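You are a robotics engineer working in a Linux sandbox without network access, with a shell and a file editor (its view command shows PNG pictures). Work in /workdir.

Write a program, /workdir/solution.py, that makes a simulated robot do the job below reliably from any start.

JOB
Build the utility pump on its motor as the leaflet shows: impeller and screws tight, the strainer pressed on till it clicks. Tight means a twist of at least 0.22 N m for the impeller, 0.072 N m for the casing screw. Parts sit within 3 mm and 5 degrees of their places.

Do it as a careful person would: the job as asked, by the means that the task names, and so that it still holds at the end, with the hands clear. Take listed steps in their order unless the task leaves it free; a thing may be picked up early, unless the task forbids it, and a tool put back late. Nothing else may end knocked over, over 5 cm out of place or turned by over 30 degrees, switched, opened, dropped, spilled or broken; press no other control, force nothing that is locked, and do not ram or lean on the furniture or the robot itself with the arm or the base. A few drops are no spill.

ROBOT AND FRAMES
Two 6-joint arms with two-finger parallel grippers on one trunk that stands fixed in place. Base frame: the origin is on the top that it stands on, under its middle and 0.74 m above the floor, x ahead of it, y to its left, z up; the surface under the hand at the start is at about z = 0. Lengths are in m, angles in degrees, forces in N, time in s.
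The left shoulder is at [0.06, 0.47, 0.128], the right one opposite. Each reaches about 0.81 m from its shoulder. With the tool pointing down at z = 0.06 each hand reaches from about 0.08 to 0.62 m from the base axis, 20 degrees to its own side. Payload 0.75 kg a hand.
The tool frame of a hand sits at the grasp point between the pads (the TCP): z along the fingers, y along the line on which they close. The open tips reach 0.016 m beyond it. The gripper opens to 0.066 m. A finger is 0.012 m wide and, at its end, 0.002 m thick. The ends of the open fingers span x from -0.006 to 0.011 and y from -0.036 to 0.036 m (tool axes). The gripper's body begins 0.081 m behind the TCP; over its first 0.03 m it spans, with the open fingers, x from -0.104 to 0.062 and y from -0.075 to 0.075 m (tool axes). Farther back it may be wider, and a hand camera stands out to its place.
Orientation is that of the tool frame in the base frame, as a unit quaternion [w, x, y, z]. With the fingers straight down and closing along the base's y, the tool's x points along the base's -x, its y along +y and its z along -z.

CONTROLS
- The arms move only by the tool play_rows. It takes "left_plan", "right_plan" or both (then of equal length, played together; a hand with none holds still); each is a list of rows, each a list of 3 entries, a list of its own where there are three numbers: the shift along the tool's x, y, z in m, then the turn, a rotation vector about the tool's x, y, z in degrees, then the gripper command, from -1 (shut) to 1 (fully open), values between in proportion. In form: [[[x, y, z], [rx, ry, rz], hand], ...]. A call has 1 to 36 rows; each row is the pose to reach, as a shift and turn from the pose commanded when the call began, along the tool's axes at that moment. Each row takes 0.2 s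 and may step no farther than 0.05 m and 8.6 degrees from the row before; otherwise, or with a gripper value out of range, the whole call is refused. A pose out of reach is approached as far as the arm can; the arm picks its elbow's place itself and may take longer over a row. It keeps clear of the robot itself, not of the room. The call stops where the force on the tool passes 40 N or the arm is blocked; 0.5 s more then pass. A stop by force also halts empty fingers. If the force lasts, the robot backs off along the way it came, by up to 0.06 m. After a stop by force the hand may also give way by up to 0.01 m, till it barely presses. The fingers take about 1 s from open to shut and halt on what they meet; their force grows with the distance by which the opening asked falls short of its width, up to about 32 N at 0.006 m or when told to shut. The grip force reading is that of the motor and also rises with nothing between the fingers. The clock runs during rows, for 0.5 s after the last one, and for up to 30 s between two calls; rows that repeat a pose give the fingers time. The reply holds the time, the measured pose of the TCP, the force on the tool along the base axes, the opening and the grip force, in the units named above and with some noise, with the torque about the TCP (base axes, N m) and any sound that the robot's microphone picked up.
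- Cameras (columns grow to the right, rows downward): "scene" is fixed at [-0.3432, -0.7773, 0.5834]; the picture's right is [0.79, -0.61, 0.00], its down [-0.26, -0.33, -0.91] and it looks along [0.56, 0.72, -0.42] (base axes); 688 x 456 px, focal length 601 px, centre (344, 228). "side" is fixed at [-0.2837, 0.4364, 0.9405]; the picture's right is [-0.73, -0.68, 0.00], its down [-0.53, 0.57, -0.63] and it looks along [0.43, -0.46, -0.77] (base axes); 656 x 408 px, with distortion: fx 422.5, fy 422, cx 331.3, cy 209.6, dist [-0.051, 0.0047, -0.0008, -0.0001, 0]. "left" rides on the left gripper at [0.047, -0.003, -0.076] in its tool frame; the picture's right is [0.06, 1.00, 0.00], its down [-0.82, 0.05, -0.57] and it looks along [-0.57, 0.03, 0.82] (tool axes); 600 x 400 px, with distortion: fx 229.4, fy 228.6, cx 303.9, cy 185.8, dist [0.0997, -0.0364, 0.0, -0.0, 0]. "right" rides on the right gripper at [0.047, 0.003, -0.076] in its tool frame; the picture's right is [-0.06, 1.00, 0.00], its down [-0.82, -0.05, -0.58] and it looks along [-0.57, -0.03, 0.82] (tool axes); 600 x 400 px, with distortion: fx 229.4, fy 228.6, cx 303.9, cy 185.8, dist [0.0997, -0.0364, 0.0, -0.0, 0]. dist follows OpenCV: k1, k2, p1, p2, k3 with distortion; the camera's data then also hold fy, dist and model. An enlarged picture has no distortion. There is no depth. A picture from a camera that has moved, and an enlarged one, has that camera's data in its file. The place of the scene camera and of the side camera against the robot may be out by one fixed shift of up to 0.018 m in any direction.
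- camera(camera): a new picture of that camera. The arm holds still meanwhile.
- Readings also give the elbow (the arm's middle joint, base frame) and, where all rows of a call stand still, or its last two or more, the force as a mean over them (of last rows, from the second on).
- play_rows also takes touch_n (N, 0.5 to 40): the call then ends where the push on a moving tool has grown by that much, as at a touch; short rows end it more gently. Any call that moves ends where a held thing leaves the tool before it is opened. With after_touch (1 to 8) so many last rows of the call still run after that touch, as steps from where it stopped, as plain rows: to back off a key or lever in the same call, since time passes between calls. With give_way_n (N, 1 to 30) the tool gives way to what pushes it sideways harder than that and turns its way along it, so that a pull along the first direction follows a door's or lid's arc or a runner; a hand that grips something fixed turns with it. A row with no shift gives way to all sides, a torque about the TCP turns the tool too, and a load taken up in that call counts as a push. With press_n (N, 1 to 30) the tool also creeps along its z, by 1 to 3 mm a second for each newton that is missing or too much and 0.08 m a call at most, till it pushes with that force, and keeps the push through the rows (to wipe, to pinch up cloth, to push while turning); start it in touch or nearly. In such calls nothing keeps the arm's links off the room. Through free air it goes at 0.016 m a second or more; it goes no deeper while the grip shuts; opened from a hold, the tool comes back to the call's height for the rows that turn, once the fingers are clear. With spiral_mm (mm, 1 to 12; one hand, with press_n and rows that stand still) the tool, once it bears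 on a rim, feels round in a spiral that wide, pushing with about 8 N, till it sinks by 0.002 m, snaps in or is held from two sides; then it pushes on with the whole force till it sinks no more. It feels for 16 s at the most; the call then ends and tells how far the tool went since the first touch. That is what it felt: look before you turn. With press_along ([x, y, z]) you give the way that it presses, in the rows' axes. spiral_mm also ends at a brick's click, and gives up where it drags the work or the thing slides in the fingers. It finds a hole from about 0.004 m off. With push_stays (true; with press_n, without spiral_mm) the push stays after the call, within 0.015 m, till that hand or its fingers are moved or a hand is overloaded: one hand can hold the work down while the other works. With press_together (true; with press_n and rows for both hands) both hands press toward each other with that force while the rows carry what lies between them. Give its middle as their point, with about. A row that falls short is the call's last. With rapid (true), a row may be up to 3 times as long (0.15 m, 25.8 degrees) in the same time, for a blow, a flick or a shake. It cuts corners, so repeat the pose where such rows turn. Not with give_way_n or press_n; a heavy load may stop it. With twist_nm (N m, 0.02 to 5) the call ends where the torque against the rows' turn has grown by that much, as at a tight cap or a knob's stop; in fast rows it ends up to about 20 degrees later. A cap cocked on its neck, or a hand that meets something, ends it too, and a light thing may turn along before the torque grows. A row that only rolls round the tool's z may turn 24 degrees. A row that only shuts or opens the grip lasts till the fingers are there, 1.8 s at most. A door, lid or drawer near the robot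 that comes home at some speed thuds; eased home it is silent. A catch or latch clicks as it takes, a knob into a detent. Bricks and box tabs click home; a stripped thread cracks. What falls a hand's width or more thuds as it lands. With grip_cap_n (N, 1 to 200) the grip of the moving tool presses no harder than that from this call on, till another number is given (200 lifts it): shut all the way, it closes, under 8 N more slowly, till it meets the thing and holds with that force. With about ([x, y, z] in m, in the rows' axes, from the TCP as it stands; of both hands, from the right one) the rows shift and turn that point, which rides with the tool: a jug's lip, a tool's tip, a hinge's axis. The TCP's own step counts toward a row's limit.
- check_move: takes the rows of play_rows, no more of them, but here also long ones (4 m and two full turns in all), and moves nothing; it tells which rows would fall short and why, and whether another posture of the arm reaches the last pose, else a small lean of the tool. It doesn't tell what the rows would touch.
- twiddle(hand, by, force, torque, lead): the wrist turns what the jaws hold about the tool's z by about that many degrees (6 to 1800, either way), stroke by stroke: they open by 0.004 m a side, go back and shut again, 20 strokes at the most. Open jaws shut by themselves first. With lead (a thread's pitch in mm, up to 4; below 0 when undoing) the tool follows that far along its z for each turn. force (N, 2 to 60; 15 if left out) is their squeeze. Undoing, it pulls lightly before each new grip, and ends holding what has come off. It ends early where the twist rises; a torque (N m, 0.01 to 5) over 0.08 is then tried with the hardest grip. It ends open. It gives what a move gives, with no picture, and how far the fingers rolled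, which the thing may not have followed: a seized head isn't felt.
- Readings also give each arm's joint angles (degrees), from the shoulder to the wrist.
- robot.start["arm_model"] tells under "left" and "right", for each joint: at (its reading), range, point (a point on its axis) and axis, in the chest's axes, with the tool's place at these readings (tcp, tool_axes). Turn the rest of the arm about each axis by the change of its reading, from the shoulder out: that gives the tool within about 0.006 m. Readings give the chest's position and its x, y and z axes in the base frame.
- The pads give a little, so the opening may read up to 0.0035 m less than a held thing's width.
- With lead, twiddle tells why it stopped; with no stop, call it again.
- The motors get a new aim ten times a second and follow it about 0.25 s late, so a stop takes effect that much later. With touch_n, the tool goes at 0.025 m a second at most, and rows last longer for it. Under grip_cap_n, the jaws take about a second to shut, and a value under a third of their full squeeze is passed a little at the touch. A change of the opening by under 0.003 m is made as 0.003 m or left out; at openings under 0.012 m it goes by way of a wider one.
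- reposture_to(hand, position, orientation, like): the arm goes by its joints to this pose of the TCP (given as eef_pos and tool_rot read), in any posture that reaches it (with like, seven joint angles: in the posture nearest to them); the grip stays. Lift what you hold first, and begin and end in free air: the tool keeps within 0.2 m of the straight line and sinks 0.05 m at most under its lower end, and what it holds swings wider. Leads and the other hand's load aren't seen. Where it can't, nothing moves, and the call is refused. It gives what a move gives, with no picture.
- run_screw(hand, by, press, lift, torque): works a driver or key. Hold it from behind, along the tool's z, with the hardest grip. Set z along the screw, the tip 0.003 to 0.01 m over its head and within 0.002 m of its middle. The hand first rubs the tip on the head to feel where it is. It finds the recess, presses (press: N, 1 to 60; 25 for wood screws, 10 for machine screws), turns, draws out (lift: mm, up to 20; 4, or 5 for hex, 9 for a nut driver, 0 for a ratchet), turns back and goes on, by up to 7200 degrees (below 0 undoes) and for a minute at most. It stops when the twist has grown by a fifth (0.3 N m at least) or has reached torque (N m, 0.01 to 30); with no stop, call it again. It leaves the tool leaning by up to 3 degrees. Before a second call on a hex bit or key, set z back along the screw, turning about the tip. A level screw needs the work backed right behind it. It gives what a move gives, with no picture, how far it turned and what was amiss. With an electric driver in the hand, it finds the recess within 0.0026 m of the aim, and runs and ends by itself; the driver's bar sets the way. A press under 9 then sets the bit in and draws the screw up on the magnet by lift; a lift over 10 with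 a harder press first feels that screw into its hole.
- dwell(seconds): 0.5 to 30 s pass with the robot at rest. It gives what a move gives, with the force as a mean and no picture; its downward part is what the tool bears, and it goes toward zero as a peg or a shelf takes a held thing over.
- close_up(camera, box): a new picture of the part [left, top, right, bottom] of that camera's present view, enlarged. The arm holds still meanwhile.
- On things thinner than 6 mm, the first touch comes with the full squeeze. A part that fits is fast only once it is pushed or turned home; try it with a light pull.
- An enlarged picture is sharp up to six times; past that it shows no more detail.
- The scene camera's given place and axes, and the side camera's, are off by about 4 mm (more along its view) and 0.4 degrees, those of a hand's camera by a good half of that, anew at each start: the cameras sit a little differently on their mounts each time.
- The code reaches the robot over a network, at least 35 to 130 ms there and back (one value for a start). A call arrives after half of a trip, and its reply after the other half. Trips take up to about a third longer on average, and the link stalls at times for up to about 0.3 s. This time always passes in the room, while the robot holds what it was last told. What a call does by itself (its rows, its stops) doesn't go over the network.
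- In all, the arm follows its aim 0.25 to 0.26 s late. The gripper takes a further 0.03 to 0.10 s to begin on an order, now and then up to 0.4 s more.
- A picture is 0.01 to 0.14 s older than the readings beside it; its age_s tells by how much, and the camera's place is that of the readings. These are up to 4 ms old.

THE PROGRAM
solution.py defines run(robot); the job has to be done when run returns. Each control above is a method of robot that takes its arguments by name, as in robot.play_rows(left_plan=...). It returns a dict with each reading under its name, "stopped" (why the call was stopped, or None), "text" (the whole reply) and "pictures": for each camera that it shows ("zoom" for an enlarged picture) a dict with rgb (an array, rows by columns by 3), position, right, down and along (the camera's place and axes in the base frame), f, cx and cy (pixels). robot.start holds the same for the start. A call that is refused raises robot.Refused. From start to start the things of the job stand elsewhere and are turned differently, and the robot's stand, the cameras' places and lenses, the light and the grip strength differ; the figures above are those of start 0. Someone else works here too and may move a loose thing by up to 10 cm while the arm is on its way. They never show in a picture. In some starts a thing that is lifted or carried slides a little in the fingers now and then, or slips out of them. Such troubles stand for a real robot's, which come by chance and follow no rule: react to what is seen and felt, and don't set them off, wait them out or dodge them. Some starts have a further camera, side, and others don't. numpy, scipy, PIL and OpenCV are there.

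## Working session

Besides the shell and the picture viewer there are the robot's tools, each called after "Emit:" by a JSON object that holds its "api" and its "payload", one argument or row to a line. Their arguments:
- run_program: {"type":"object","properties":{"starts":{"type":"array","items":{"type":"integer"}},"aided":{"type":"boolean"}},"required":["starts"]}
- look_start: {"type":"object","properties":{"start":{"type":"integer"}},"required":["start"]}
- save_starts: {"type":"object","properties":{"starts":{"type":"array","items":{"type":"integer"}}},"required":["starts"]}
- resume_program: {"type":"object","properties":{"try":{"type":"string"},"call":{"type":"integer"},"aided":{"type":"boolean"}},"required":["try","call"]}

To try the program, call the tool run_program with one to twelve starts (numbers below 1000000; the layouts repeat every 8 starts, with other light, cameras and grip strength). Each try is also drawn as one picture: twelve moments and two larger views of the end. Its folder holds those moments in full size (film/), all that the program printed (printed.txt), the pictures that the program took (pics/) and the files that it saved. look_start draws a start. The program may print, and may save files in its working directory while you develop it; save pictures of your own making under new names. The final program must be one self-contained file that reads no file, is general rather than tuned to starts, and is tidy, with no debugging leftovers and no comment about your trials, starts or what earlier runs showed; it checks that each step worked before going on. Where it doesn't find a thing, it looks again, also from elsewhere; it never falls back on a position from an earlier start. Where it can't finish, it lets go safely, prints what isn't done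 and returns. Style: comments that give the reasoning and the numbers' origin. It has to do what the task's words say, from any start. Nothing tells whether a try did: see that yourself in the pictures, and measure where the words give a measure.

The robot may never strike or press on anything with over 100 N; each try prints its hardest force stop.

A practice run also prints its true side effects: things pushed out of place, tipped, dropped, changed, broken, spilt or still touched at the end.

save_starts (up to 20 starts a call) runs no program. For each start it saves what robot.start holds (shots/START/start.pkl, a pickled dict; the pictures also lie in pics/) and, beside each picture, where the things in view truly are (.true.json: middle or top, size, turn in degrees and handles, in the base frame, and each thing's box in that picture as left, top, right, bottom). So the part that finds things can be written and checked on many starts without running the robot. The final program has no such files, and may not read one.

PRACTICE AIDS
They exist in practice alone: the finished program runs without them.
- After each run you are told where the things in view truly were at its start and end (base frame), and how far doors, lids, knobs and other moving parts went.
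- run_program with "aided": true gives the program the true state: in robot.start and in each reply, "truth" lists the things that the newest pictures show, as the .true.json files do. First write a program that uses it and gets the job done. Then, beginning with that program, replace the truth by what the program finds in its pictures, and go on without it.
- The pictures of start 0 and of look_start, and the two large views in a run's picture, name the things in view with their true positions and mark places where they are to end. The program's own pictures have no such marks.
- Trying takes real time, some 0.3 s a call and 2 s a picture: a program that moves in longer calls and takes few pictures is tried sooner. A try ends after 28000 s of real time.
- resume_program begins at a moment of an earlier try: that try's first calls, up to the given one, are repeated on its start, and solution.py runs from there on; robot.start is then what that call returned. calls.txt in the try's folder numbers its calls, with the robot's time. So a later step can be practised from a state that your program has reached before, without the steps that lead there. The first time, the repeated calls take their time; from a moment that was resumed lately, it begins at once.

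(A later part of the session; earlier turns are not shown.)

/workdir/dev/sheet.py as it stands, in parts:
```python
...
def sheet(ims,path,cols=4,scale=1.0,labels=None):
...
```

```bash
cd /workdir; cat dev/x1.py dev/geo.py dev/dbg.py dev/sheet.py; cat solution.py
```

```text
import sys; sys.path[:0]=['/workdir/src','/workdir/dev']
import time,pickle
from b_vision import *
np.set_printoptions(precision=2,suppress=True,linewidth=200)
LIVE=[0,1,3,4,5,6]
class Chain:
    def __init__(s,start,name):
        m=start['arm_model'][name]
        s.at=np.radians(m['at'])[LIVE]; s.lim=np.radians(m['range'])[LIVE]
        chest=pose(np.array(start['chest axes']).T,start['chest position'])
        s.pts=carry(chest,np.array(m['point'])[LIVE]); s.ax=unit(np.array(m['axis'])[LIVE]@chest[:3,:3].T)
        s.tool=chest@pose(Rotation.from_matrix(np.array(m['tool_axes']).T).as_matrix(),m['tcp'])
    def walk(s,q):
        T=np.eye(4); P=[];A=[];F=[]
        for p,a,d in zip(s.pts,s.ax,q-s.at):
            P.append(carry(T,p)); A.append(T[:3,:3]@a)
            R=spin(a*d); T=T@pose(R,p-R@p); F.append(T)
        return T@s.tool,np.array(P),np.array(A),F
    def fk(s,q): return s.walk(q)[0]
    def jac(s,q):
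        T,P,A,_=s.walk(q)
        return T,np.vstack([T[:3,:3].T@np.cross(A,T[:3,3]-P).T,T[:3,:3].T@A.T])
    def ik(s,goal,q):
        for _ in range(40):
            T,J=s.jac(q); e=gap(T,goal)
            if np.abs(e).max()<1e-6: break
            d=np.linalg.solve(J.T@J+1e-6*np.eye(6),J.T@e); q=q+d*min(1,0.4/np.abs(d).max())
        return q
def quat_pose(p,q): return pose(Rotation.from_quat([*q[1:],q[0]]).as_matrix(),p)
def down(p,heading,lean=0,side=0):
    return pose(turn_z(heading)[:3,:3]@np.diag([-1.,1,-1])@spin([0,-np.radians(lean),0])@spin([np.radians(side),0,0]),p)
class Arm:
    def __init__(s,robot,name):
        s.r=robot; s.n=name; s.chain=Chain(robot.start,name); s.g=1.0; s.take(robot.start); s.aim=s.read.copy()
    def take(s,r):
        s.last=r; s.read=quat_pose(r[s.n+'_eef_pos'],r[s.n+'_tool_rot']); s.qr=np.radians(r[s.n+'_joint angles'])[LIVE]
        s.q=s.chain.ik(s.read,s.qr); s.F=np.array(r[s.n+'_ft_force']); s.w=r[s.n+'_grip_width']
    def play(s,poses,g=None,**kw):
        g=s.g if g is None else g; s.g=g
        for k in range(0,len(poses),36):
            rows=[]
            for T in poses[k:k+36]:
                d=gap(s.aim,T); rows.append([d[:3].tolist(),np.degrees(d[3:]).tolist(),g])
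            r=s.r.play_rows(**{s.n+'_plan':rows},**kw); s.take(r); s.aim=T
            e=gap(s.read,s.aim)
            if r['stopped'] or np.linalg.norm(e[:3])>0.02 or np.linalg.norm(e[3:])>0.06:
                print('RESYNC',e[:3]*1000,np.degrees(e[3:]),r['stopped'],[l for l in r['text'].split('\n') if not l.startswith(('left_','right_','chest','t:'))]); s.aim=s.read.copy(); break
        return r
    def line(s,T,step=0.04,ang=8,start=None):
        a=s.aim if start is None else start
        d=gap(a,T); n=int(max(1,np.ceil(np.linalg.norm(d[:3])/step),np.ceil(np.degrees(np.linalg.norm(d[3:]))/ang)))
        return [nudge(a,d*(i+1)/n) for i in range(n)]
    def ok(s,T):
        q=s.q
        for P in s.line(T): q=s.chain.ik(P,q)
        return np.all(q>s.chain.lim[:,0]+0.03) and np.all(q<s.chain.lim[:,1]-0.03) and np.abs(gap(s.chain.fk(q),T)).max()<1e-4
    def go(s,T,g=None,hold=0,step=0.04,**kw):
        if not s.ok(T): print('unreachable',T[:3,3]); return None
        return s.play(s.line(T,step)+[T]*hold,g,**kw)
    def zoom(s,box): return s.r.close_up(camera=s.n,box=[int(b) for b in box])['pictures']['zoom']
from dbg import *
from b_vision import *
from scipy.optimize import least_squares
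def bundle(make,par,views,free,reaches=(5,4,3,2,1.5),prior=None,spread=(0.02,0.02,0.02,8,8,20)):
    """views: list of [picture, place, screens]; alternately refit poses and parameters (joint GN)."""
    par=dict(par)
    for reach in reaches:
        sh=make(par); blocks=[]
        for v in views:
            pic,place=v[0],v[1]
            eye=inverse(place)[:3,3]; sp=3*np.linalg.norm(place[:3,3])/pic.f
            pts,px,n,num=pic.outline(sh,place,3,v[2] if len(v)>2 else ())
            if len(pts)<8: blocks.append(None); continue
            off,cl=pic.across(px,n,reach,1.0)
            # derivative of each point wrt parameters: same edge number, same angle/fraction
            dP=[]
            for k in free:
                p2=dict(par); p2[k]+=0.01; s2=make(p2)
                d=np.zeros_like(pts); nc=len(sh.circles); nl=len(sh.lines)
                for e in np.unique(num):
                    m=num==e
                    if e<nc:
                        a,b=sh.circles[e],s2.circles[e]; u=(pts[m]-a[:3])/a[3]; d[m]=b[:3]-a[:3]+u*(b[3]-a[3])
                    elif e<nc+nl:
                        a,b=sh.lines[e-nc],s2.lines[e-nc]; f=((pts[m]-a[0])@(a[1]-a[0])/np.sum((a[1]-a[0])**2))[:,None]; d[m]=(b[0]-a[0])*(1-f)+(b[1]-a[1])*f
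                    else:
                        a,b=sh.sides[(e-nc-nl)//2],s2.sides[(e-nc-nl)//2]; u=(pts[m,:2]-a[:2])/a[2]; d[m,:2]=b[:2]-a[:2]+u*(b[2]-a[2])
                dP.append(d/0.01)
            here=carry(place,pts)
            push=np.c_[n,-np.sum(n*here[:,:2],1)/here[:,2]]*(pic.f/here[:,2:])@place[:3,:3]
            A=np.c_[push,np.cross(pts,push)]; B=np.stack([np.sum(push*d,1) for d in dP],1) if free else np.zeros((len(pts),0))
            blocks.append((A,B,off,cl))
        N=6*len(views)+len(free); x=np.zeros(N); F=6*len(views)
        for it in range(4):
            H=np.zeros((N,N)); g=np.zeros(N)
            H[np.arange(F),np.arange(F)]+=np.tile(1/np.r_[spread[:3],np.radians(spread[3:])]**2,len(views)); H[np.arange(F,N),np.arange(F,N)]+=1/1.0**2
            for i,b in enumerate(blocks):
                if b is None: continue
                A,B,off,cl=b; idx=np.r_[6*i:6*i+6,F:N]; J=np.c_[A,B]; r=off-J@x[idx]
                w=cl*np.maximum(0,1-(r/reach)**2)**2
                H[np.ix_(idx,idx)]+=J.T@(J*w[:,None]); g[idx]+=J.T@(w*off)
            x=np.linalg.solve(H,g)
        for i,v in enumerate(views): v[1]=nudge(v[1],x[6*i:6*i+6])
        for j,k in enumerate(free): par[k]+=x[F+j]
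    sd=np.sqrt(np.diag(np.linalg.inv(H))[F:])
    print(' '.join(f'{k}={par[k]:.2f}({s:.2f})' for k,s in zip(free,sd)))
    return par
def dark_mask(pic):
    m=(cv2.blur(pic.rgb,(5,5)).max(2)<48).astype(np.uint8)
    n,lab,st,_=cv2.connectedComponentsWithStats(m)
    keep=np.zeros(n,bool); keep[lab[-1,:]]=True; keep[lab[:,0]]=True; keep[lab[:,-1]]=True; keep[0]=False
    pic.masked=cv2.dilate(keep[lab].astype(np.uint8),np.ones((9,9)))
def motor(p):
    E=[polar(p['Re'],a)[:2] for a in (0,p['A1'],-p['A2'])]
    return Shape(tubes=[(0,0,0,p['Rf'],-p['Hf'],0),(0,0,p['Ri'],p['Rs'],0,p['Hs']-3),(0,0,p['Ri'],p['Rt'],0,p['Hs']),(0,0,0,p['rs'],0,p['Hsh']),(0,0,p['c1'],p['c2'],0,p['Hc'])]+[(*e,0,p['re'],-p['He'],p['ze']) for e in E],
      circles=[(0,0,0,p['Rf']),(0,0,p['Hs'],p['Ri']),(0,0,p['Hs'],p['Rt']),(0,0,-p['Hf'],p['Rf']),(0,0,p['Hsh'],p['rt']),(0,0,p['Hc'],p['c2']),(0,0,p['Hc'],p['c1'])]+[(*e,p['ze'],p['re']) for e in E]+[(*e,p['ze']-p['dh'],p['rh']) for e in E],
      sides=[(0,0,p['rs'],1,p['Hsh']-7),(0,0,p['Rf'],-p['Hf'],0)]+[(*e,p['re'],-p['He'],p['ze']) for e in E])
def find(pic,sh,g,yaws=(-4,0,4),scales=(0.92,0.95,0.975,1,1.025,1.05,1.08),reach=0.03,spread=(0.01,0.01,0.01,5,5,8),keep=6,blur=2.5):
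    gs=[]
    for yaw in yaws:
      for s in scales:
        h=g@turn_z(yaw); h[:3,3]*=s; gs.append(h)
    best=None
    for c in slide_search(pic,sh,gs,reach,blur=blur,keep=keep):
        f=fit(pic,sh,c,spread,(12,10,8,6,4,3,2,1.5,1.5))
        if best is None or f.score>best.score: best=f
    return best
def ring(p):
    return Shape(tubes=[(0,0,p['ri'],p['ro'],0,p['h']-p['dz']),(0,0,p['rc'],p['rt'],0,p['h'])],circles=[(0,0,p['h'],p['rt']),(0,0,p['h'],p['rc']),(0,0,p['h']-p['dz'],p['ri']),(0,0,p['zb'],p['ro'])],sides=[(0,0,p['ro'],1,p['h']-1)])
def gasket(p):
    return Shape(tubes=[(0,0,p['ri'],p['ro'],0,p['h'])],circles=[(0,0,z,r) for z in (0,p['h']) for r in (p['ri'],p['ro'])])
def impeller(p):
    return Shape(tubes=[(0,0,0,p['R'],0,p['t']),(0,0,p['ri'],p['rh'],0,p['h'])],circles=[(0,0,0,p['R']),(0,0,p['t'],p['R']),(0,0,p['h']-0.5,p['rh']),(0,0,p['h']-0.5,p['ri'])])
def strainer(p):
    return Shape(tubes=[(0,0,0,p['R'],0,p['z1']),(0,0,0,p['rt'],0,p['h'])],circles=[(0,0,0,p['R']),(0,0,p['h'],p['rt']),(0,0,p['z1'],p['R']),(0,0,p['z2'],p['R'])],sides=[(0,0,p['R'],0,p['z1'])])
def casing(p):
    E=[polar(p['Re'],a)[:2] for a in (0,125,-125)]
    return Shape(tubes=[(0,0,0,p['R'],0,p['H']),(0,0,p['ni'],p['no'],p['H'],p['Hn'])]+[(*e,0,p['re'],0,p['He']) for e in E],
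      circles=[(0,0,p['H']-0.3,p['R']),(0,0,0,p['R']),(0,0,p['Hn'],p['ni']),(0,0,p['Hn'],p['no']),(0,0,p['H']+0.1,p['no'])]+[(*e,p['He'],p['re']) for e in E]+[(*e,p['He']+0.01,p['rh']) for e in E]+[(*e,0,p['re']) for e in E],
      sides=[(0,0,p['R'],0,p['H']),(0,0,p['no'],p['H'],p['Hn'])]+[(*e,p['re'],0,p['He']) for e in E])
import sys; sys.path[:0]=['/workdir/src','/workdir/dev']
import numpy as np, cv2, pickle, json, glob, time
from sheet import sheet
np.set_printoptions(precision=2,suppress=True,linewidth=200)
def draw(pic,items,scale=1,gamma=0.7,flip=False):
    im=(255*(pic.rgb/255.)**gamma).astype(np.uint8)
    im[pic.masked>0]=im[pic.masked>0]//2+np.array([0,0,60],np.uint8)
    if scale!=1: im=cv2.resize(im,None,fx=scale,fy=scale,interpolation=cv2.INTER_CUBIC)
    im=np.ascontiguousarray(im)
    for it in items:
        shape,place=it[:2]; screens=it[2] if len(it)>2 else ()
        pts,px,n,num=pic.outline(shape,place,5,screens)
        if not len(px): continue
        off,cl=pic.across(px,n,2,1.0)
        for p,o,c in zip(px,off,cl):
            col=(0,255,0) if abs(o)<1 and c>0.4 else (255,0,0)
            u,v=np.rint((p+0.5)*scale-0.5).astype(int)
            im[max(v-(scale>1),0):v+1,max(u-(scale>1),0):u+1]=col
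            if scale==1: im[v:v+2,u:u+2]=col
    return im[::-1,::-1] if flip else im
def load_pic(path):
    d=json.load(open(path.replace('.png','.json'))); d['rgb']=cv2.imread(path)[...,::-1].copy(); return d
import numpy as np, cv2
def sheet(ims,path,cols=4,scale=1.0,labels=None):
    h=max(i.shape[0] for i in ims); w=max(i.shape[1] for i in ims)
    rows=(len(ims)+cols-1)//cols
    W=np.zeros((h*rows,w*cols,3),np.uint8)
    for k,im in enumerate(ims):
        im=np.ascontiguousarray(im).copy()
        if im.ndim==2: im=np.dstack([im]*3)
        if labels: cv2.putText(im,str(labels[k]),(5,int(18/scale)),0,0.6/scale,(255,0,255),2)
        W[(k//cols)*h:(k//cols)*h+im.shape[0],(k%cols)*w:(k%cols)*w+im.shape[1]]=im
    if scale!=1: W=cv2.resize(W,None,fx=scale,fy=scale,interpolation=cv2.INTER_AREA)
    cv2.imwrite(path,W[...,::-1])
import sys; sys.path[:0]=['/workdir/src','/workdir/dev']
from x1 import *
D=[]
CAM=np.array([0.047,0,-0.076])
def look(target,dist,heading,lean,off=8):
    T=down([0,0,0],heading,lean); a=np.radians(35-off); along=T[:3,:3]@np.array([-np.sin(a),0,np.cos(a)])
    T[:3,3]=np.array(target)-along*dist-T[:3,:3]@CAM; return T
def snap(a,tag,target=None,size=None,box=None):
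    if box is None:
        c=a.read@pose(np.array([[0,1,0],[-0.819,0,-0.574],[-0.574,0,0.819]]).T,CAM); p=carry(inverse(c),target)
        u,v=np.array([304,186])+229*p[:2]/p[2]; w=max(50,size/p[2]*229/2+25); u=np.clip(u,w,600-w); v=np.clip(v,w/1.5,400-w/1.5); box=[u-w,v-w/1.5,u+w,v+w/1.5]
    D.append(dict(tag=tag,hand=a.n,q=a.q.copy(),qr=a.qr.copy(),read=a.read,w=a.w,zoom=a.zoom(box)))
def run(robot):
    T={t['name']:np.array(t['centre']) for t in robot.start['truth']}
    L=Arm(robot,'left'); R=Arm(robot,'right')
    M=np.array([0.172,0.031,0.1])
    for a,s in ((L,1),(R,-1)):
        a.go(down([0.25,0.3*s,0.25],-60*s),hold=1)
        for g in (1,):
            a.go(a.aim,g,hold=6); snap(a,'fingers',box=[0,0,600,400]); snap(a,'tips',box=[190,100,410,246])
        a.go(a.aim,1,hold=5)
        for d,h,l,off in [(0.3,-90,0,8),(0.3,-90,0,25),(0.28,-90,0,-5),(0.22,-60,0,8),(0.17,-60,0,12),(0.17,-90,20,12),(0.25,-90,20,8),(0.25,-130,0,8),(0.25,-180,0,8),(0.25,-20,0,8),(0.18,-90,-15,12)]:
            if a.go(look(M,d,h*s,l,off),hold=1): snap(a,'motor',M,0.2)
        a.go(down([0.2,0.25*s,0.25],-60*s))
        if a is R: break
        for name,size,views in [('impeller',0.08,[(0.15,-60,0),(0.15,-60,-25),(0.15,-90,0),(0.15,-30,20)]),('casing gasket',0.14,[(0.18,-20,0),(0.18,-20,-25),(0.18,20,15)]),('seal seat',0.02,[(0.125,-90,0),(0.125,-90,-25),(0.125,-45,0),(0.125,-20,15)]),('shaft seal',0.02,[(0.125,-90,0),(0.125,-120,-20),(0.125,-135,0),(0.125,-160,15)])]:
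            for d,h,l in views:
                T={t['name']:np.array(t['centre']) for t in L.last['truth']}
                if L.go(look(T[name],d,h,l),hold=1): snap(L,name,T[name],size)
            L.go(shift(z=0.12)@L.aim)
        L.go(down([0.25,0.35,0.3],-30))
    pickle.dump((L.chain,R.chain,D),open('D.pkl','wb'))
```

View /workdir/start0/pics/000_scene.png

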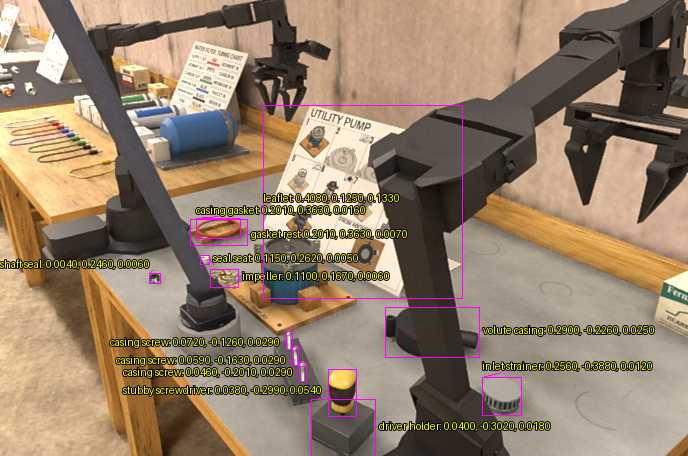

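```bash
cd /workdir; ls runs/010_start15 runs/010_start15/pics | head -40; python3 - <<'E'
import pickle,json
s=pickle.load(open('shots/7/start.pkl','rb'))
print(s.keys())
print(json.dumps(s['arm_model']))
print(s['text'])
import glob
for f in sorted(glob.glob('shots/7/pics/*.true.json'))[:1]:
    print(f); print(open(f).read())
E
ls shots/7/pics; cat runs/010_start15/printed.txt | head -30
```

```text
runs/010_start15:
D.pkl
calls.txt
film
film.png
pics
printed.txt
solution.py

runs/010_start15/pics:
000_left.json
000_left.png
000_right.json
000_right.png
000_scene.json
000_scene.png
000_side.json
000_side.png
003_zoom.json
003_zoom.png
004_zoom.json
004_zoom.png
008_zoom.json
008_zoom.png
010_zoom.json
010_zoom.png
013_zoom.json
013_zoom.png
015_zoom.json
015_zoom.png
017_zoom.json
017_zoom.png
019_zoom.json
019_zoom.png
022_zoom.json
022_zoom.png
024_zoom.json
024_zoom.png
026_zoom.json
026_zoom.png
dict_keys(['stopped', 'text', 't', 'left_eef_pos', 'left_tool_rot', 'left_ft_force', 'left_torque', 'left_grip_width', 'left_gripper_force', 'left_joint angles', 'left_elbow', 'right_eef_pos', 'right_tool_rot', 'right_ft_force', 'right_torque', 'right_grip_width', 'right_gripper_force', 'right_joint angles', 'right_elbow', 'chest position', 'chest axes', 'pictures', 'arm_model'])
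{"left": {"at": [37.22, -5.03, 0.0, 80.87, -0.03, 105.3, 37.08], "range": [[-175.0, 175.0], [-104.0, 70.0], [0.0, 0.0], [2.0, 178.0], [-175.0, 175.0], [-105.0, 126.0], [-175.0, 175.0]], "point": [[0.06, 0.47, -0.048], [0.06, 0.47, 0.0], [0.06, 0.47, 0.0], [0.0863, 0.45, 0.3041], [0.2407, 0.3327, 0.353], [0.3179, 0.2741, 0.3775], [0.3163, 0.2754, 0.2728]], "axis": [[0.0, 0.0, -1.0], [0.6049, 0.7963, 0.0], [0.0, 0.0, 0.0], [0.6049, 0.7963, 0.0], [-0.7721, 0.5865, -0.2446], [0.6048, 0.7964, 0.0005], [0.0155, -0.0124, 0.9998]], "slides": [false, false, false, false, false, false, false], "tcp": [0.3149, 0.2765, 0.1778], "tool_axes": [[-0.9999, 0.0015, 0.0147], [0.0016, 0.9999, 0.0124], [-0.0147, 0.0124, -0.9998]]}, "right": {"at": [0.17, -19.02, 0.0, 91.01, -0.08, 108.98, 0.0], "range": [[-175.0, 175.0], [-104.0, 70.0], [0.0, 0.0], [2.0, 178.0], [-175.0, 175.0], [-105.0, 126.0], [-175.0, 175.0]], "point": [[0.06, -0.47, -0.048], [0.06, -0.47, 0.0], [0.06, -0.47, 0.0], [0.0185, -0.4701, 0.3031], [0.2087, -0.4696, 0.3649], [0.3038, -0.4693, 0.3958], [0.302, -0.4694, 0.2911]], "axis": [[0.0, 0.0, 1.0], [-0.0029, 1.0, 0.0], [0.0, 0.0, 0.0], [-0.0029, 1.0, 0.0], [0.951, 0.0028, 0.3091], [-0.0025, 1.0, -0.0013], [-0.0171, -0.0014, -0.9999]], "slides": [false, false, false, false, false, false, false], "tcp": [0.3005, -0.4696, 0.1961], "tool_axes": [[-0.9999, -0.0016, 0.0163], [-0.0016, 1.0, -0.0014], [-0.0163, -0.0014, -0.9999]]}}
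t: 0.0
left_eef_pos: [0.3149, 0.2766, 0.3058]
left_tool_rot: [-0.007, 0.001, 1.0, 0.006]
left_ft_force: [0.1, -0.8, 0.7]
left_torque: [-0.01, 0.06, 0.0]
left_grip_width: 0.066
left_gripper_force: 0.1
left_joint angles: [37.2, -5.0, 0.0, 80.9, 0.0, 105.3, 37.1]
left_elbow: [0.086, 0.4501, 0.4321]
right_eef_pos: [0.3007, -0.4696, 0.324]
right_tool_rot: [-0.008, -0.001, 1.0, -0.001]
right_ft_force: [0.0, -0.1, 0.0]
right_torque: [-0.01, -0.01, 0.05]
right_grip_width: 0.066
right_gripper_force: 0.1
right_joint angles: [0.2, -19.0, 0.0, 91.0, -0.1, 109.0, 0.0]
right_elbow: [0.0189, -0.47, 0.4308]
chest position: [0.0001, -0.0, 0.1281]
chest axes: [[1.0, 0.0, 0.0], [0.0, 1.0, 0.0], [0.0, 0.0, 1.0]]
shots/7/pics/000_left.true.json
{"time_s": 0.0, "things": [{"name": "seal seat", "centre": [0.036, 0.229, 0.005], "size": [0.022, 0.022, 0.01], "yaw": -107.0, "tilt": 0, "foot_top_z": [0.0, 0.01]}, {"name": "shaft seal", "centre": [-0.038, 0.166, 0.006], "size": [0.019, 0.019, 0.011], "yaw": -94.0, "tilt": 0, "foot_top_z": [0.0, 0.011]}, {"name": "casing gasket", "centre": [0.231, 0.377, 0.016], "size": [0.098, 0.098, 0.004], "yaw": -128.0, "tilt": 0, "foot_top_z": [0.014, 0.018], "box": [339, -42, 423, 55]}, {"name": "volute casing", "centre": [0.281, -0.207, 0.025], "size": [0.136, 0.117, 0.05], "yaw": -89.0, "tilt": 0, "foot_top_z": [0.0, 0.05]}, {"name": "impeller", "centre": [0.257, 0.225, 0.006], "size": [0.055, 0.055, 0.012], "yaw": -76.0, "tilt": 0, "foot_top_z": [0.0, 0.012], "box": [232, -18, 279, 40]}, {"name": "casing screw", "centre": [0.017, -0.115, 0.029], "size": [0.009, 0.009, 0.049], "yaw": -76.0, "tilt": 0, "foot_top_z": [0.004, 0.053]}, {"name": "casing screw", "centre": [0.027, -0.154, 0.029], "size": [0.009, 0.009, 0.049], "yaw": -76.0, "tilt": 0, "foot_top_z":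 [0.004, 0.053]}, {"name": "casing screw", "centre": [0.037, -0.193, 0.029], "size": [0.009, 0.009, 0.049], "yaw": -76.0, "tilt": 0, "foot_top_z": [0.004, 0.053]}, {"name": "inlet strainer", "centre": [0.228, -0.396, 0.012], "size": [0.052, 0.052, 0.024], "yaw": -61.0, "tilt": 0, "foot_top_z": [0.0, 0.024]}, {"name": "leaflet", "centre": [0.476, 0.14, 0.133], "size": [0.42, 0.193, 0.265], "yaw": -79.0, "tilt": 0, "foot_top_z": [0.0, 0.265], "box": [-18, 91, 355, 338]}, {"name": "gasket rest", "centre": [0.231, 0.377, 0.007], "size": [0.06, 0.11, 0.014], "yaw": -128.0, "tilt": 0, "foot_top_z": [0.0, 0.014], "box": [329, -42, 432, 64]}, {"name": "stubby screwdriver", "centre": [0.05, -0.284, 0.054], "size": [0.095, 0.036, 0.033], "yaw": 83.0, "tilt": 83, "foot_top_z": [0.005, 0.104], "handles": [[0.05, -0.287, 0.08]]}, {"name": "driver holder", "centre": [0.052, -0.287, 0.018], "size": [0.06, 0.06, 0.036], "yaw": -87.0, "tilt": 0, "foot_top_z": [0.0, 0.036]}]}
000_left.json
000_left.png
000_left.true.json
000_right.json
000_right.png
000_right.true.json
000_scene.json
000_scene.png
000_scene.true.json
000_side.json
000_side.png
000_side.true.json
unreachable [0.17 0.03 0.32]
unreachable [0.24 0.03 0.25]
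unreachable [0.17 0.03 0.19]
```

```bash
cd /workdir; python3 - <<'E'
import sys; sys.path[:0]=['src','dev']
import x1,pickle
from dbg import *
D=pickle.load(open('runs/005_start7/D.pkl','rb'))
print(type(D),D[0].keys())
ims=[D[i]['zoom']['rgb'][::-1,::-1] for i in (1,8,36,38,41,43,44,45,46,47,48,50)]
sheet(ims,'v/a.png',3,1.0,[1,8,36,38,41,43,44,45,46,47,48,50])
E
```

```text
<class 'list'> dict_keys(['tag', 'hand', 'wide', 'zoom', 'read'])
```

View /workdir/v/a.png

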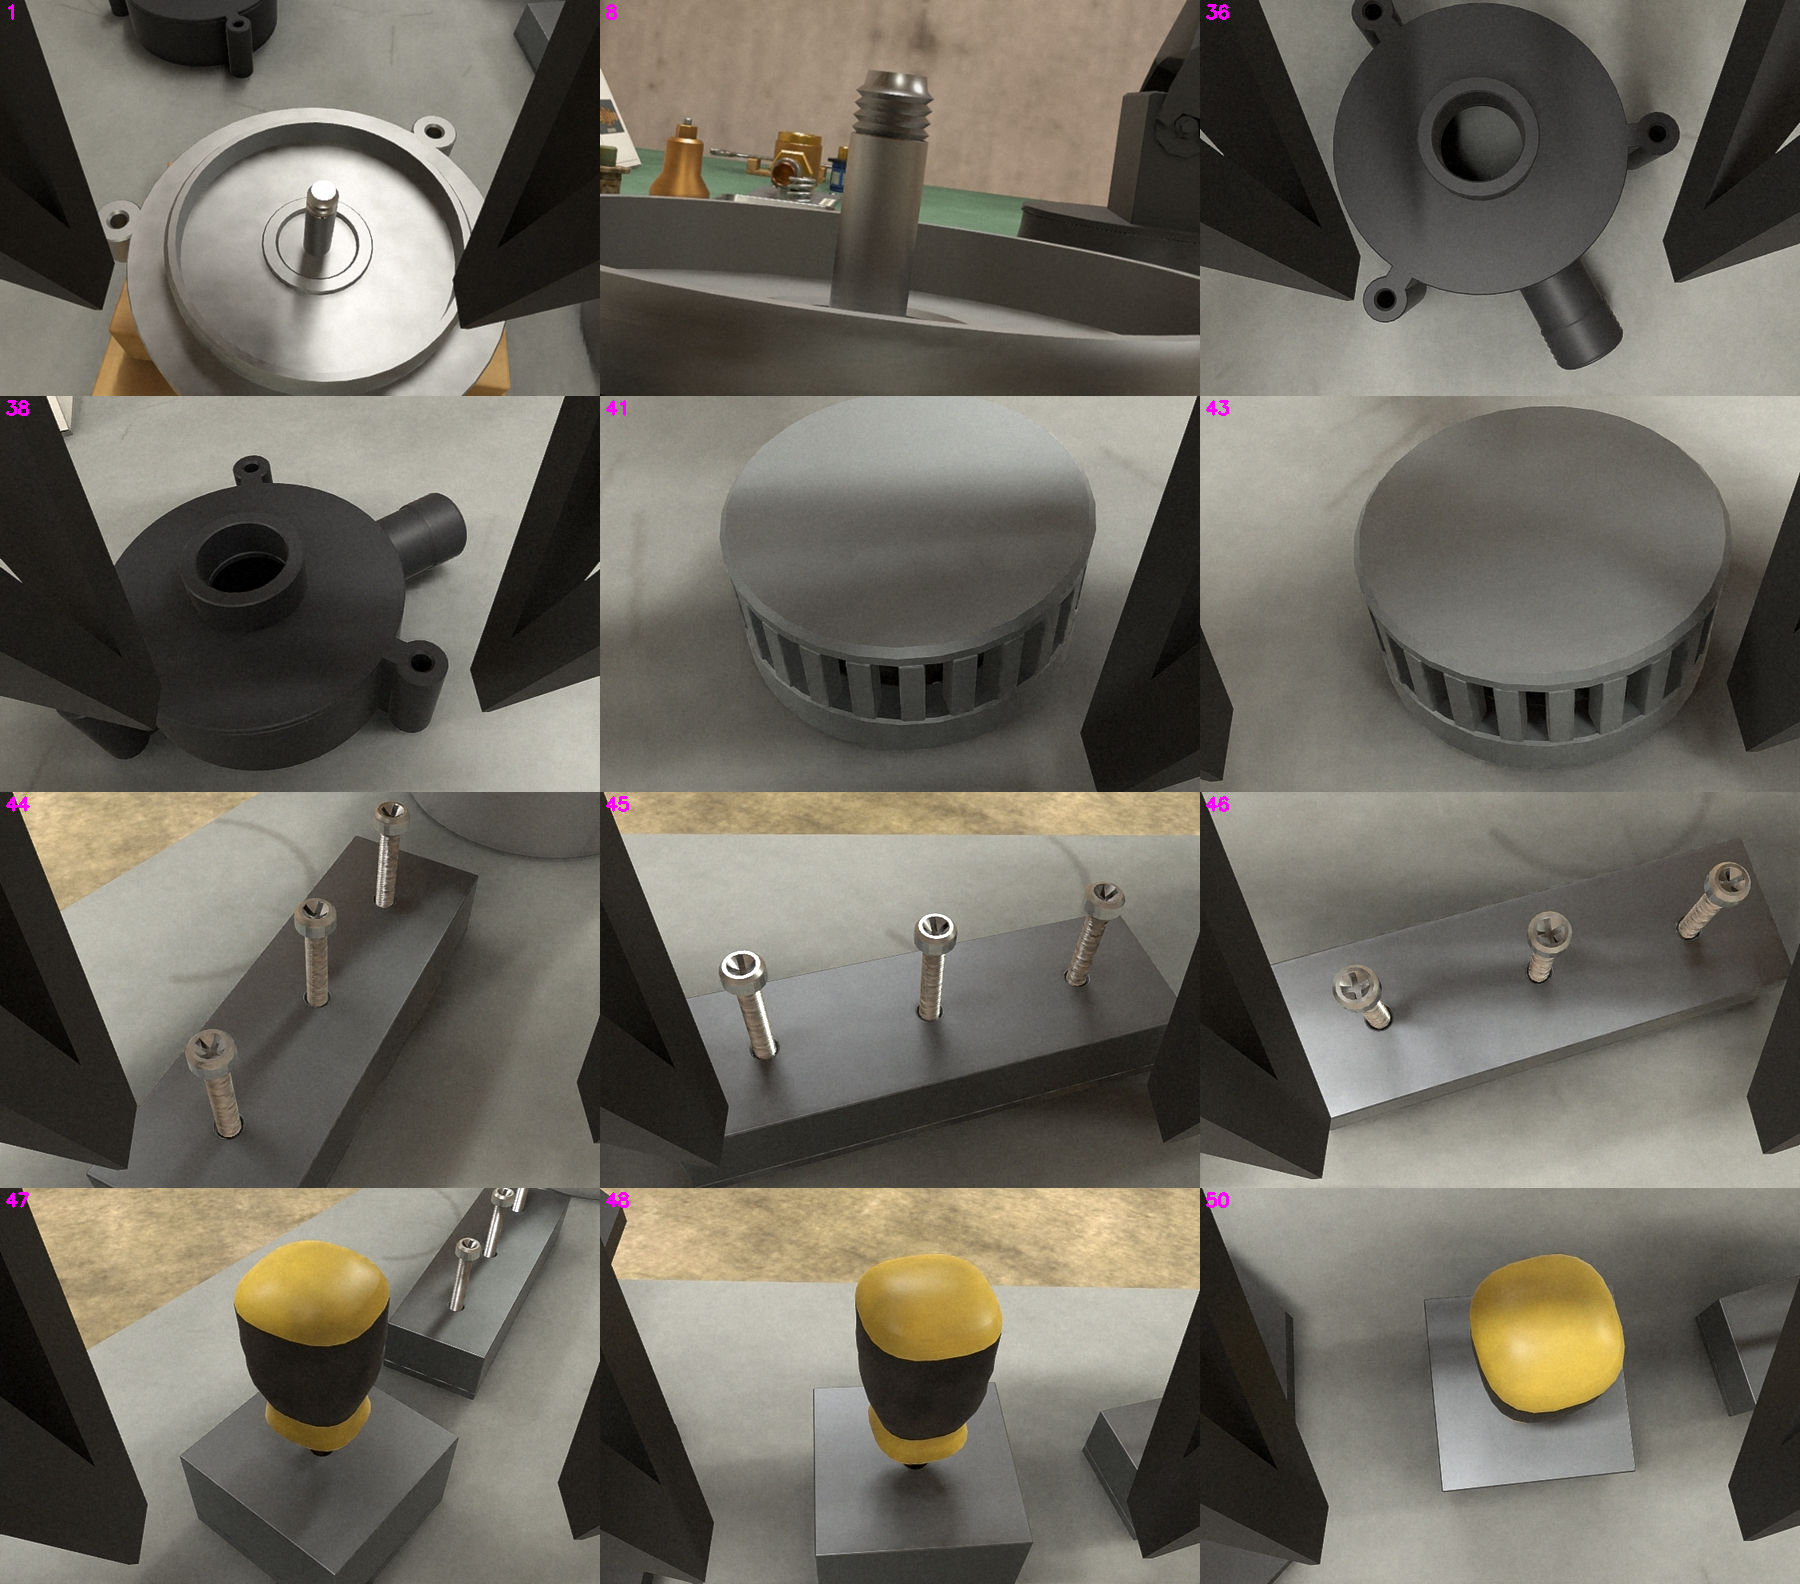

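```bash
cd /workdir; ls runs/003_start7/pics runs/004_start7/pics; cat runs/003_start7/solution.py | head -40
```

```text
runs/003_start7/pics:
000_left.json
000_left.png
000_right.json
000_right.png
000_scene.json
000_scene.png
000_side.json
000_side.png
001_zoom.json
001_zoom.png
002_zoom.json
002_zoom.png
003_zoom.json
003_zoom.png
004_zoom.json
004_zoom.png
005_zoom.json
005_zoom.png
006_zoom.json
006_zoom.png
007_zoom.json
007_zoom.png
008_zoom.json
008_zoom.png
009_zoom.json
009_zoom.png
010_zoom.json
010_zoom.png
011_zoom.json
011_zoom.png
012_zoom.json
012_zoom.png
013_zoom.json
013_zoom.png
014_zoom.json
014_zoom.png
015_zoom.json
015_zoom.png
016_zoom.json
016_zoom.png
017_zoom.json
017_zoom.png
018_zoom.json
018_zoom.png

runs/004_start7/pics:
000_left.json
000_left.png
000_right.json
000_right.png
000_scene.json
000_scene.png
000_side.json
000_side.png
002_left.json
002_left.png
005_left.json
005_left.png
008_left.json
008_left.png
009_zoom.json
009_zoom.png
067_scene.json
067_scene.png
import os, pickle, time
import numpy as np
def run(robot):
    print(os.getcwd(), os.listdir('.'), os.path.exists('/workdir/shots'))
    print([m for m in dir(robot) if not m.startswith('_')])
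    print(robot.start.get('truth'))
    for box in ([40,100,300,310],[50,130,150,200],[110,130,210,200],[180,110,280,190],[60,190,160,260],[130,180,230,250],[190,160,290,230],[110,230,210,300],[190,195,290,265],[240,220,380,340],[165,290,215,335],[225,365,255,395],[292,377,322,407],[350,220,420,270],[450,220,490,250],[415,270,485,330],[470,220,530,300],[0,315,80,375]):
        r=robot.close_up(camera='scene',box=box)
        p=r['pictures']['zoom']
        print({k:(v if k!='rgb' else v.shape) for k,v in p.items()})
    print(r)
```

View /workdir/v/z0.png

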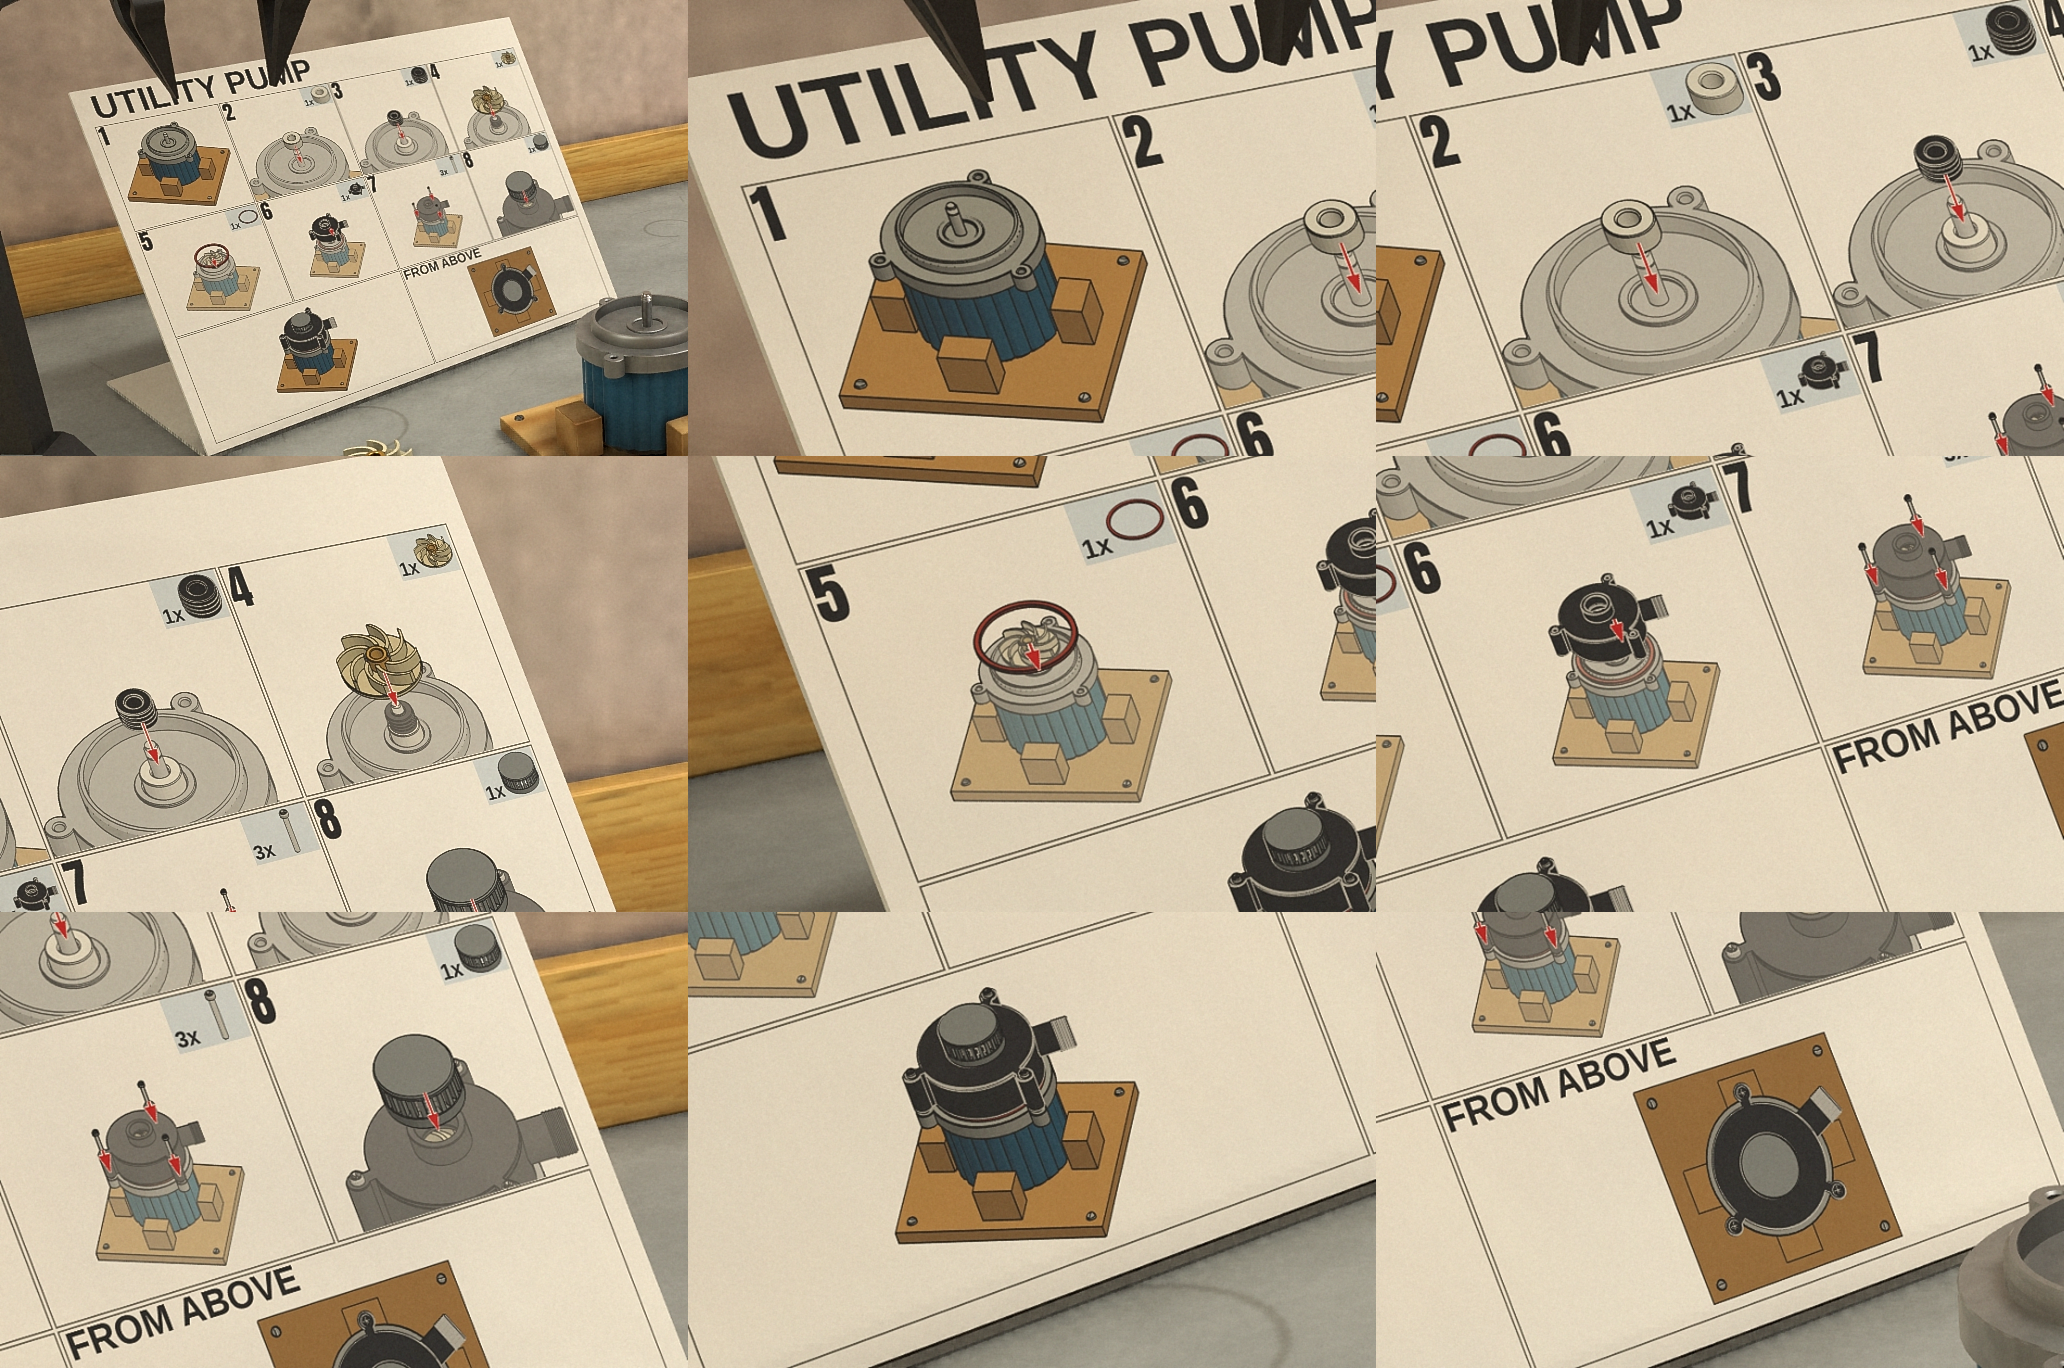

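```bash
cd /workdir; python3 - <<'E'
import sys; sys.path[:0]=['src','dev']
import x1,pickle
from dbg import *
cL,cR,D=pickle.load(open('runs/009_start7/D.pkl','rb'))
for i in list(range(8))+list(range(34,42)): z=D[i]['zoom']; print(i,D[i]['tag'],D[i]['w'],z['f'],z['cx'],z['cy'])
def g(im): return (255*(im/255.)**0.5).astype(np.uint8)
ims=[cv2.resize(g(D[i]['zoom']['rgb']),None,fx=1.5,fy=1.5,interpolation=cv2.INTER_CUBIC) for i in (0,1,2,3,4,5)]
sheet(ims,'v/a.png',2,1.0,[0,1,2,3,4,5])
E
```

```text
0 fingers 0.066 232.7 305.4 181.5
1 tips 0.066 626.3 310.0 231.9
2 fingers 0.04 232.7 305.4 181.5
3 tips 0.04 626.3 310.0 231.9
4 fingers 0.02 232.7 305.4 181.5
5 tips 0.02 626.3 310.0 231.9
6 fingers 0.0 232.7 305.4 181.5
7 tips 0.0 626.3 310.0 231.9
34 fingers 0.066 232.7 305.4 181.5
35 tips 0.066 626.3 310.0 231.9
36 fingers 0.04 232.7 305.4 181.5
37 tips 0.04 626.3 310.0 231.9
38 fingers 0.02 232.7 305.4 181.5
39 tips 0.02 626.3 310.0 231.9
40 fingers 0.0 232.7 305.4 181.5
41 tips 0.0 626.3 310.0 231.9
```

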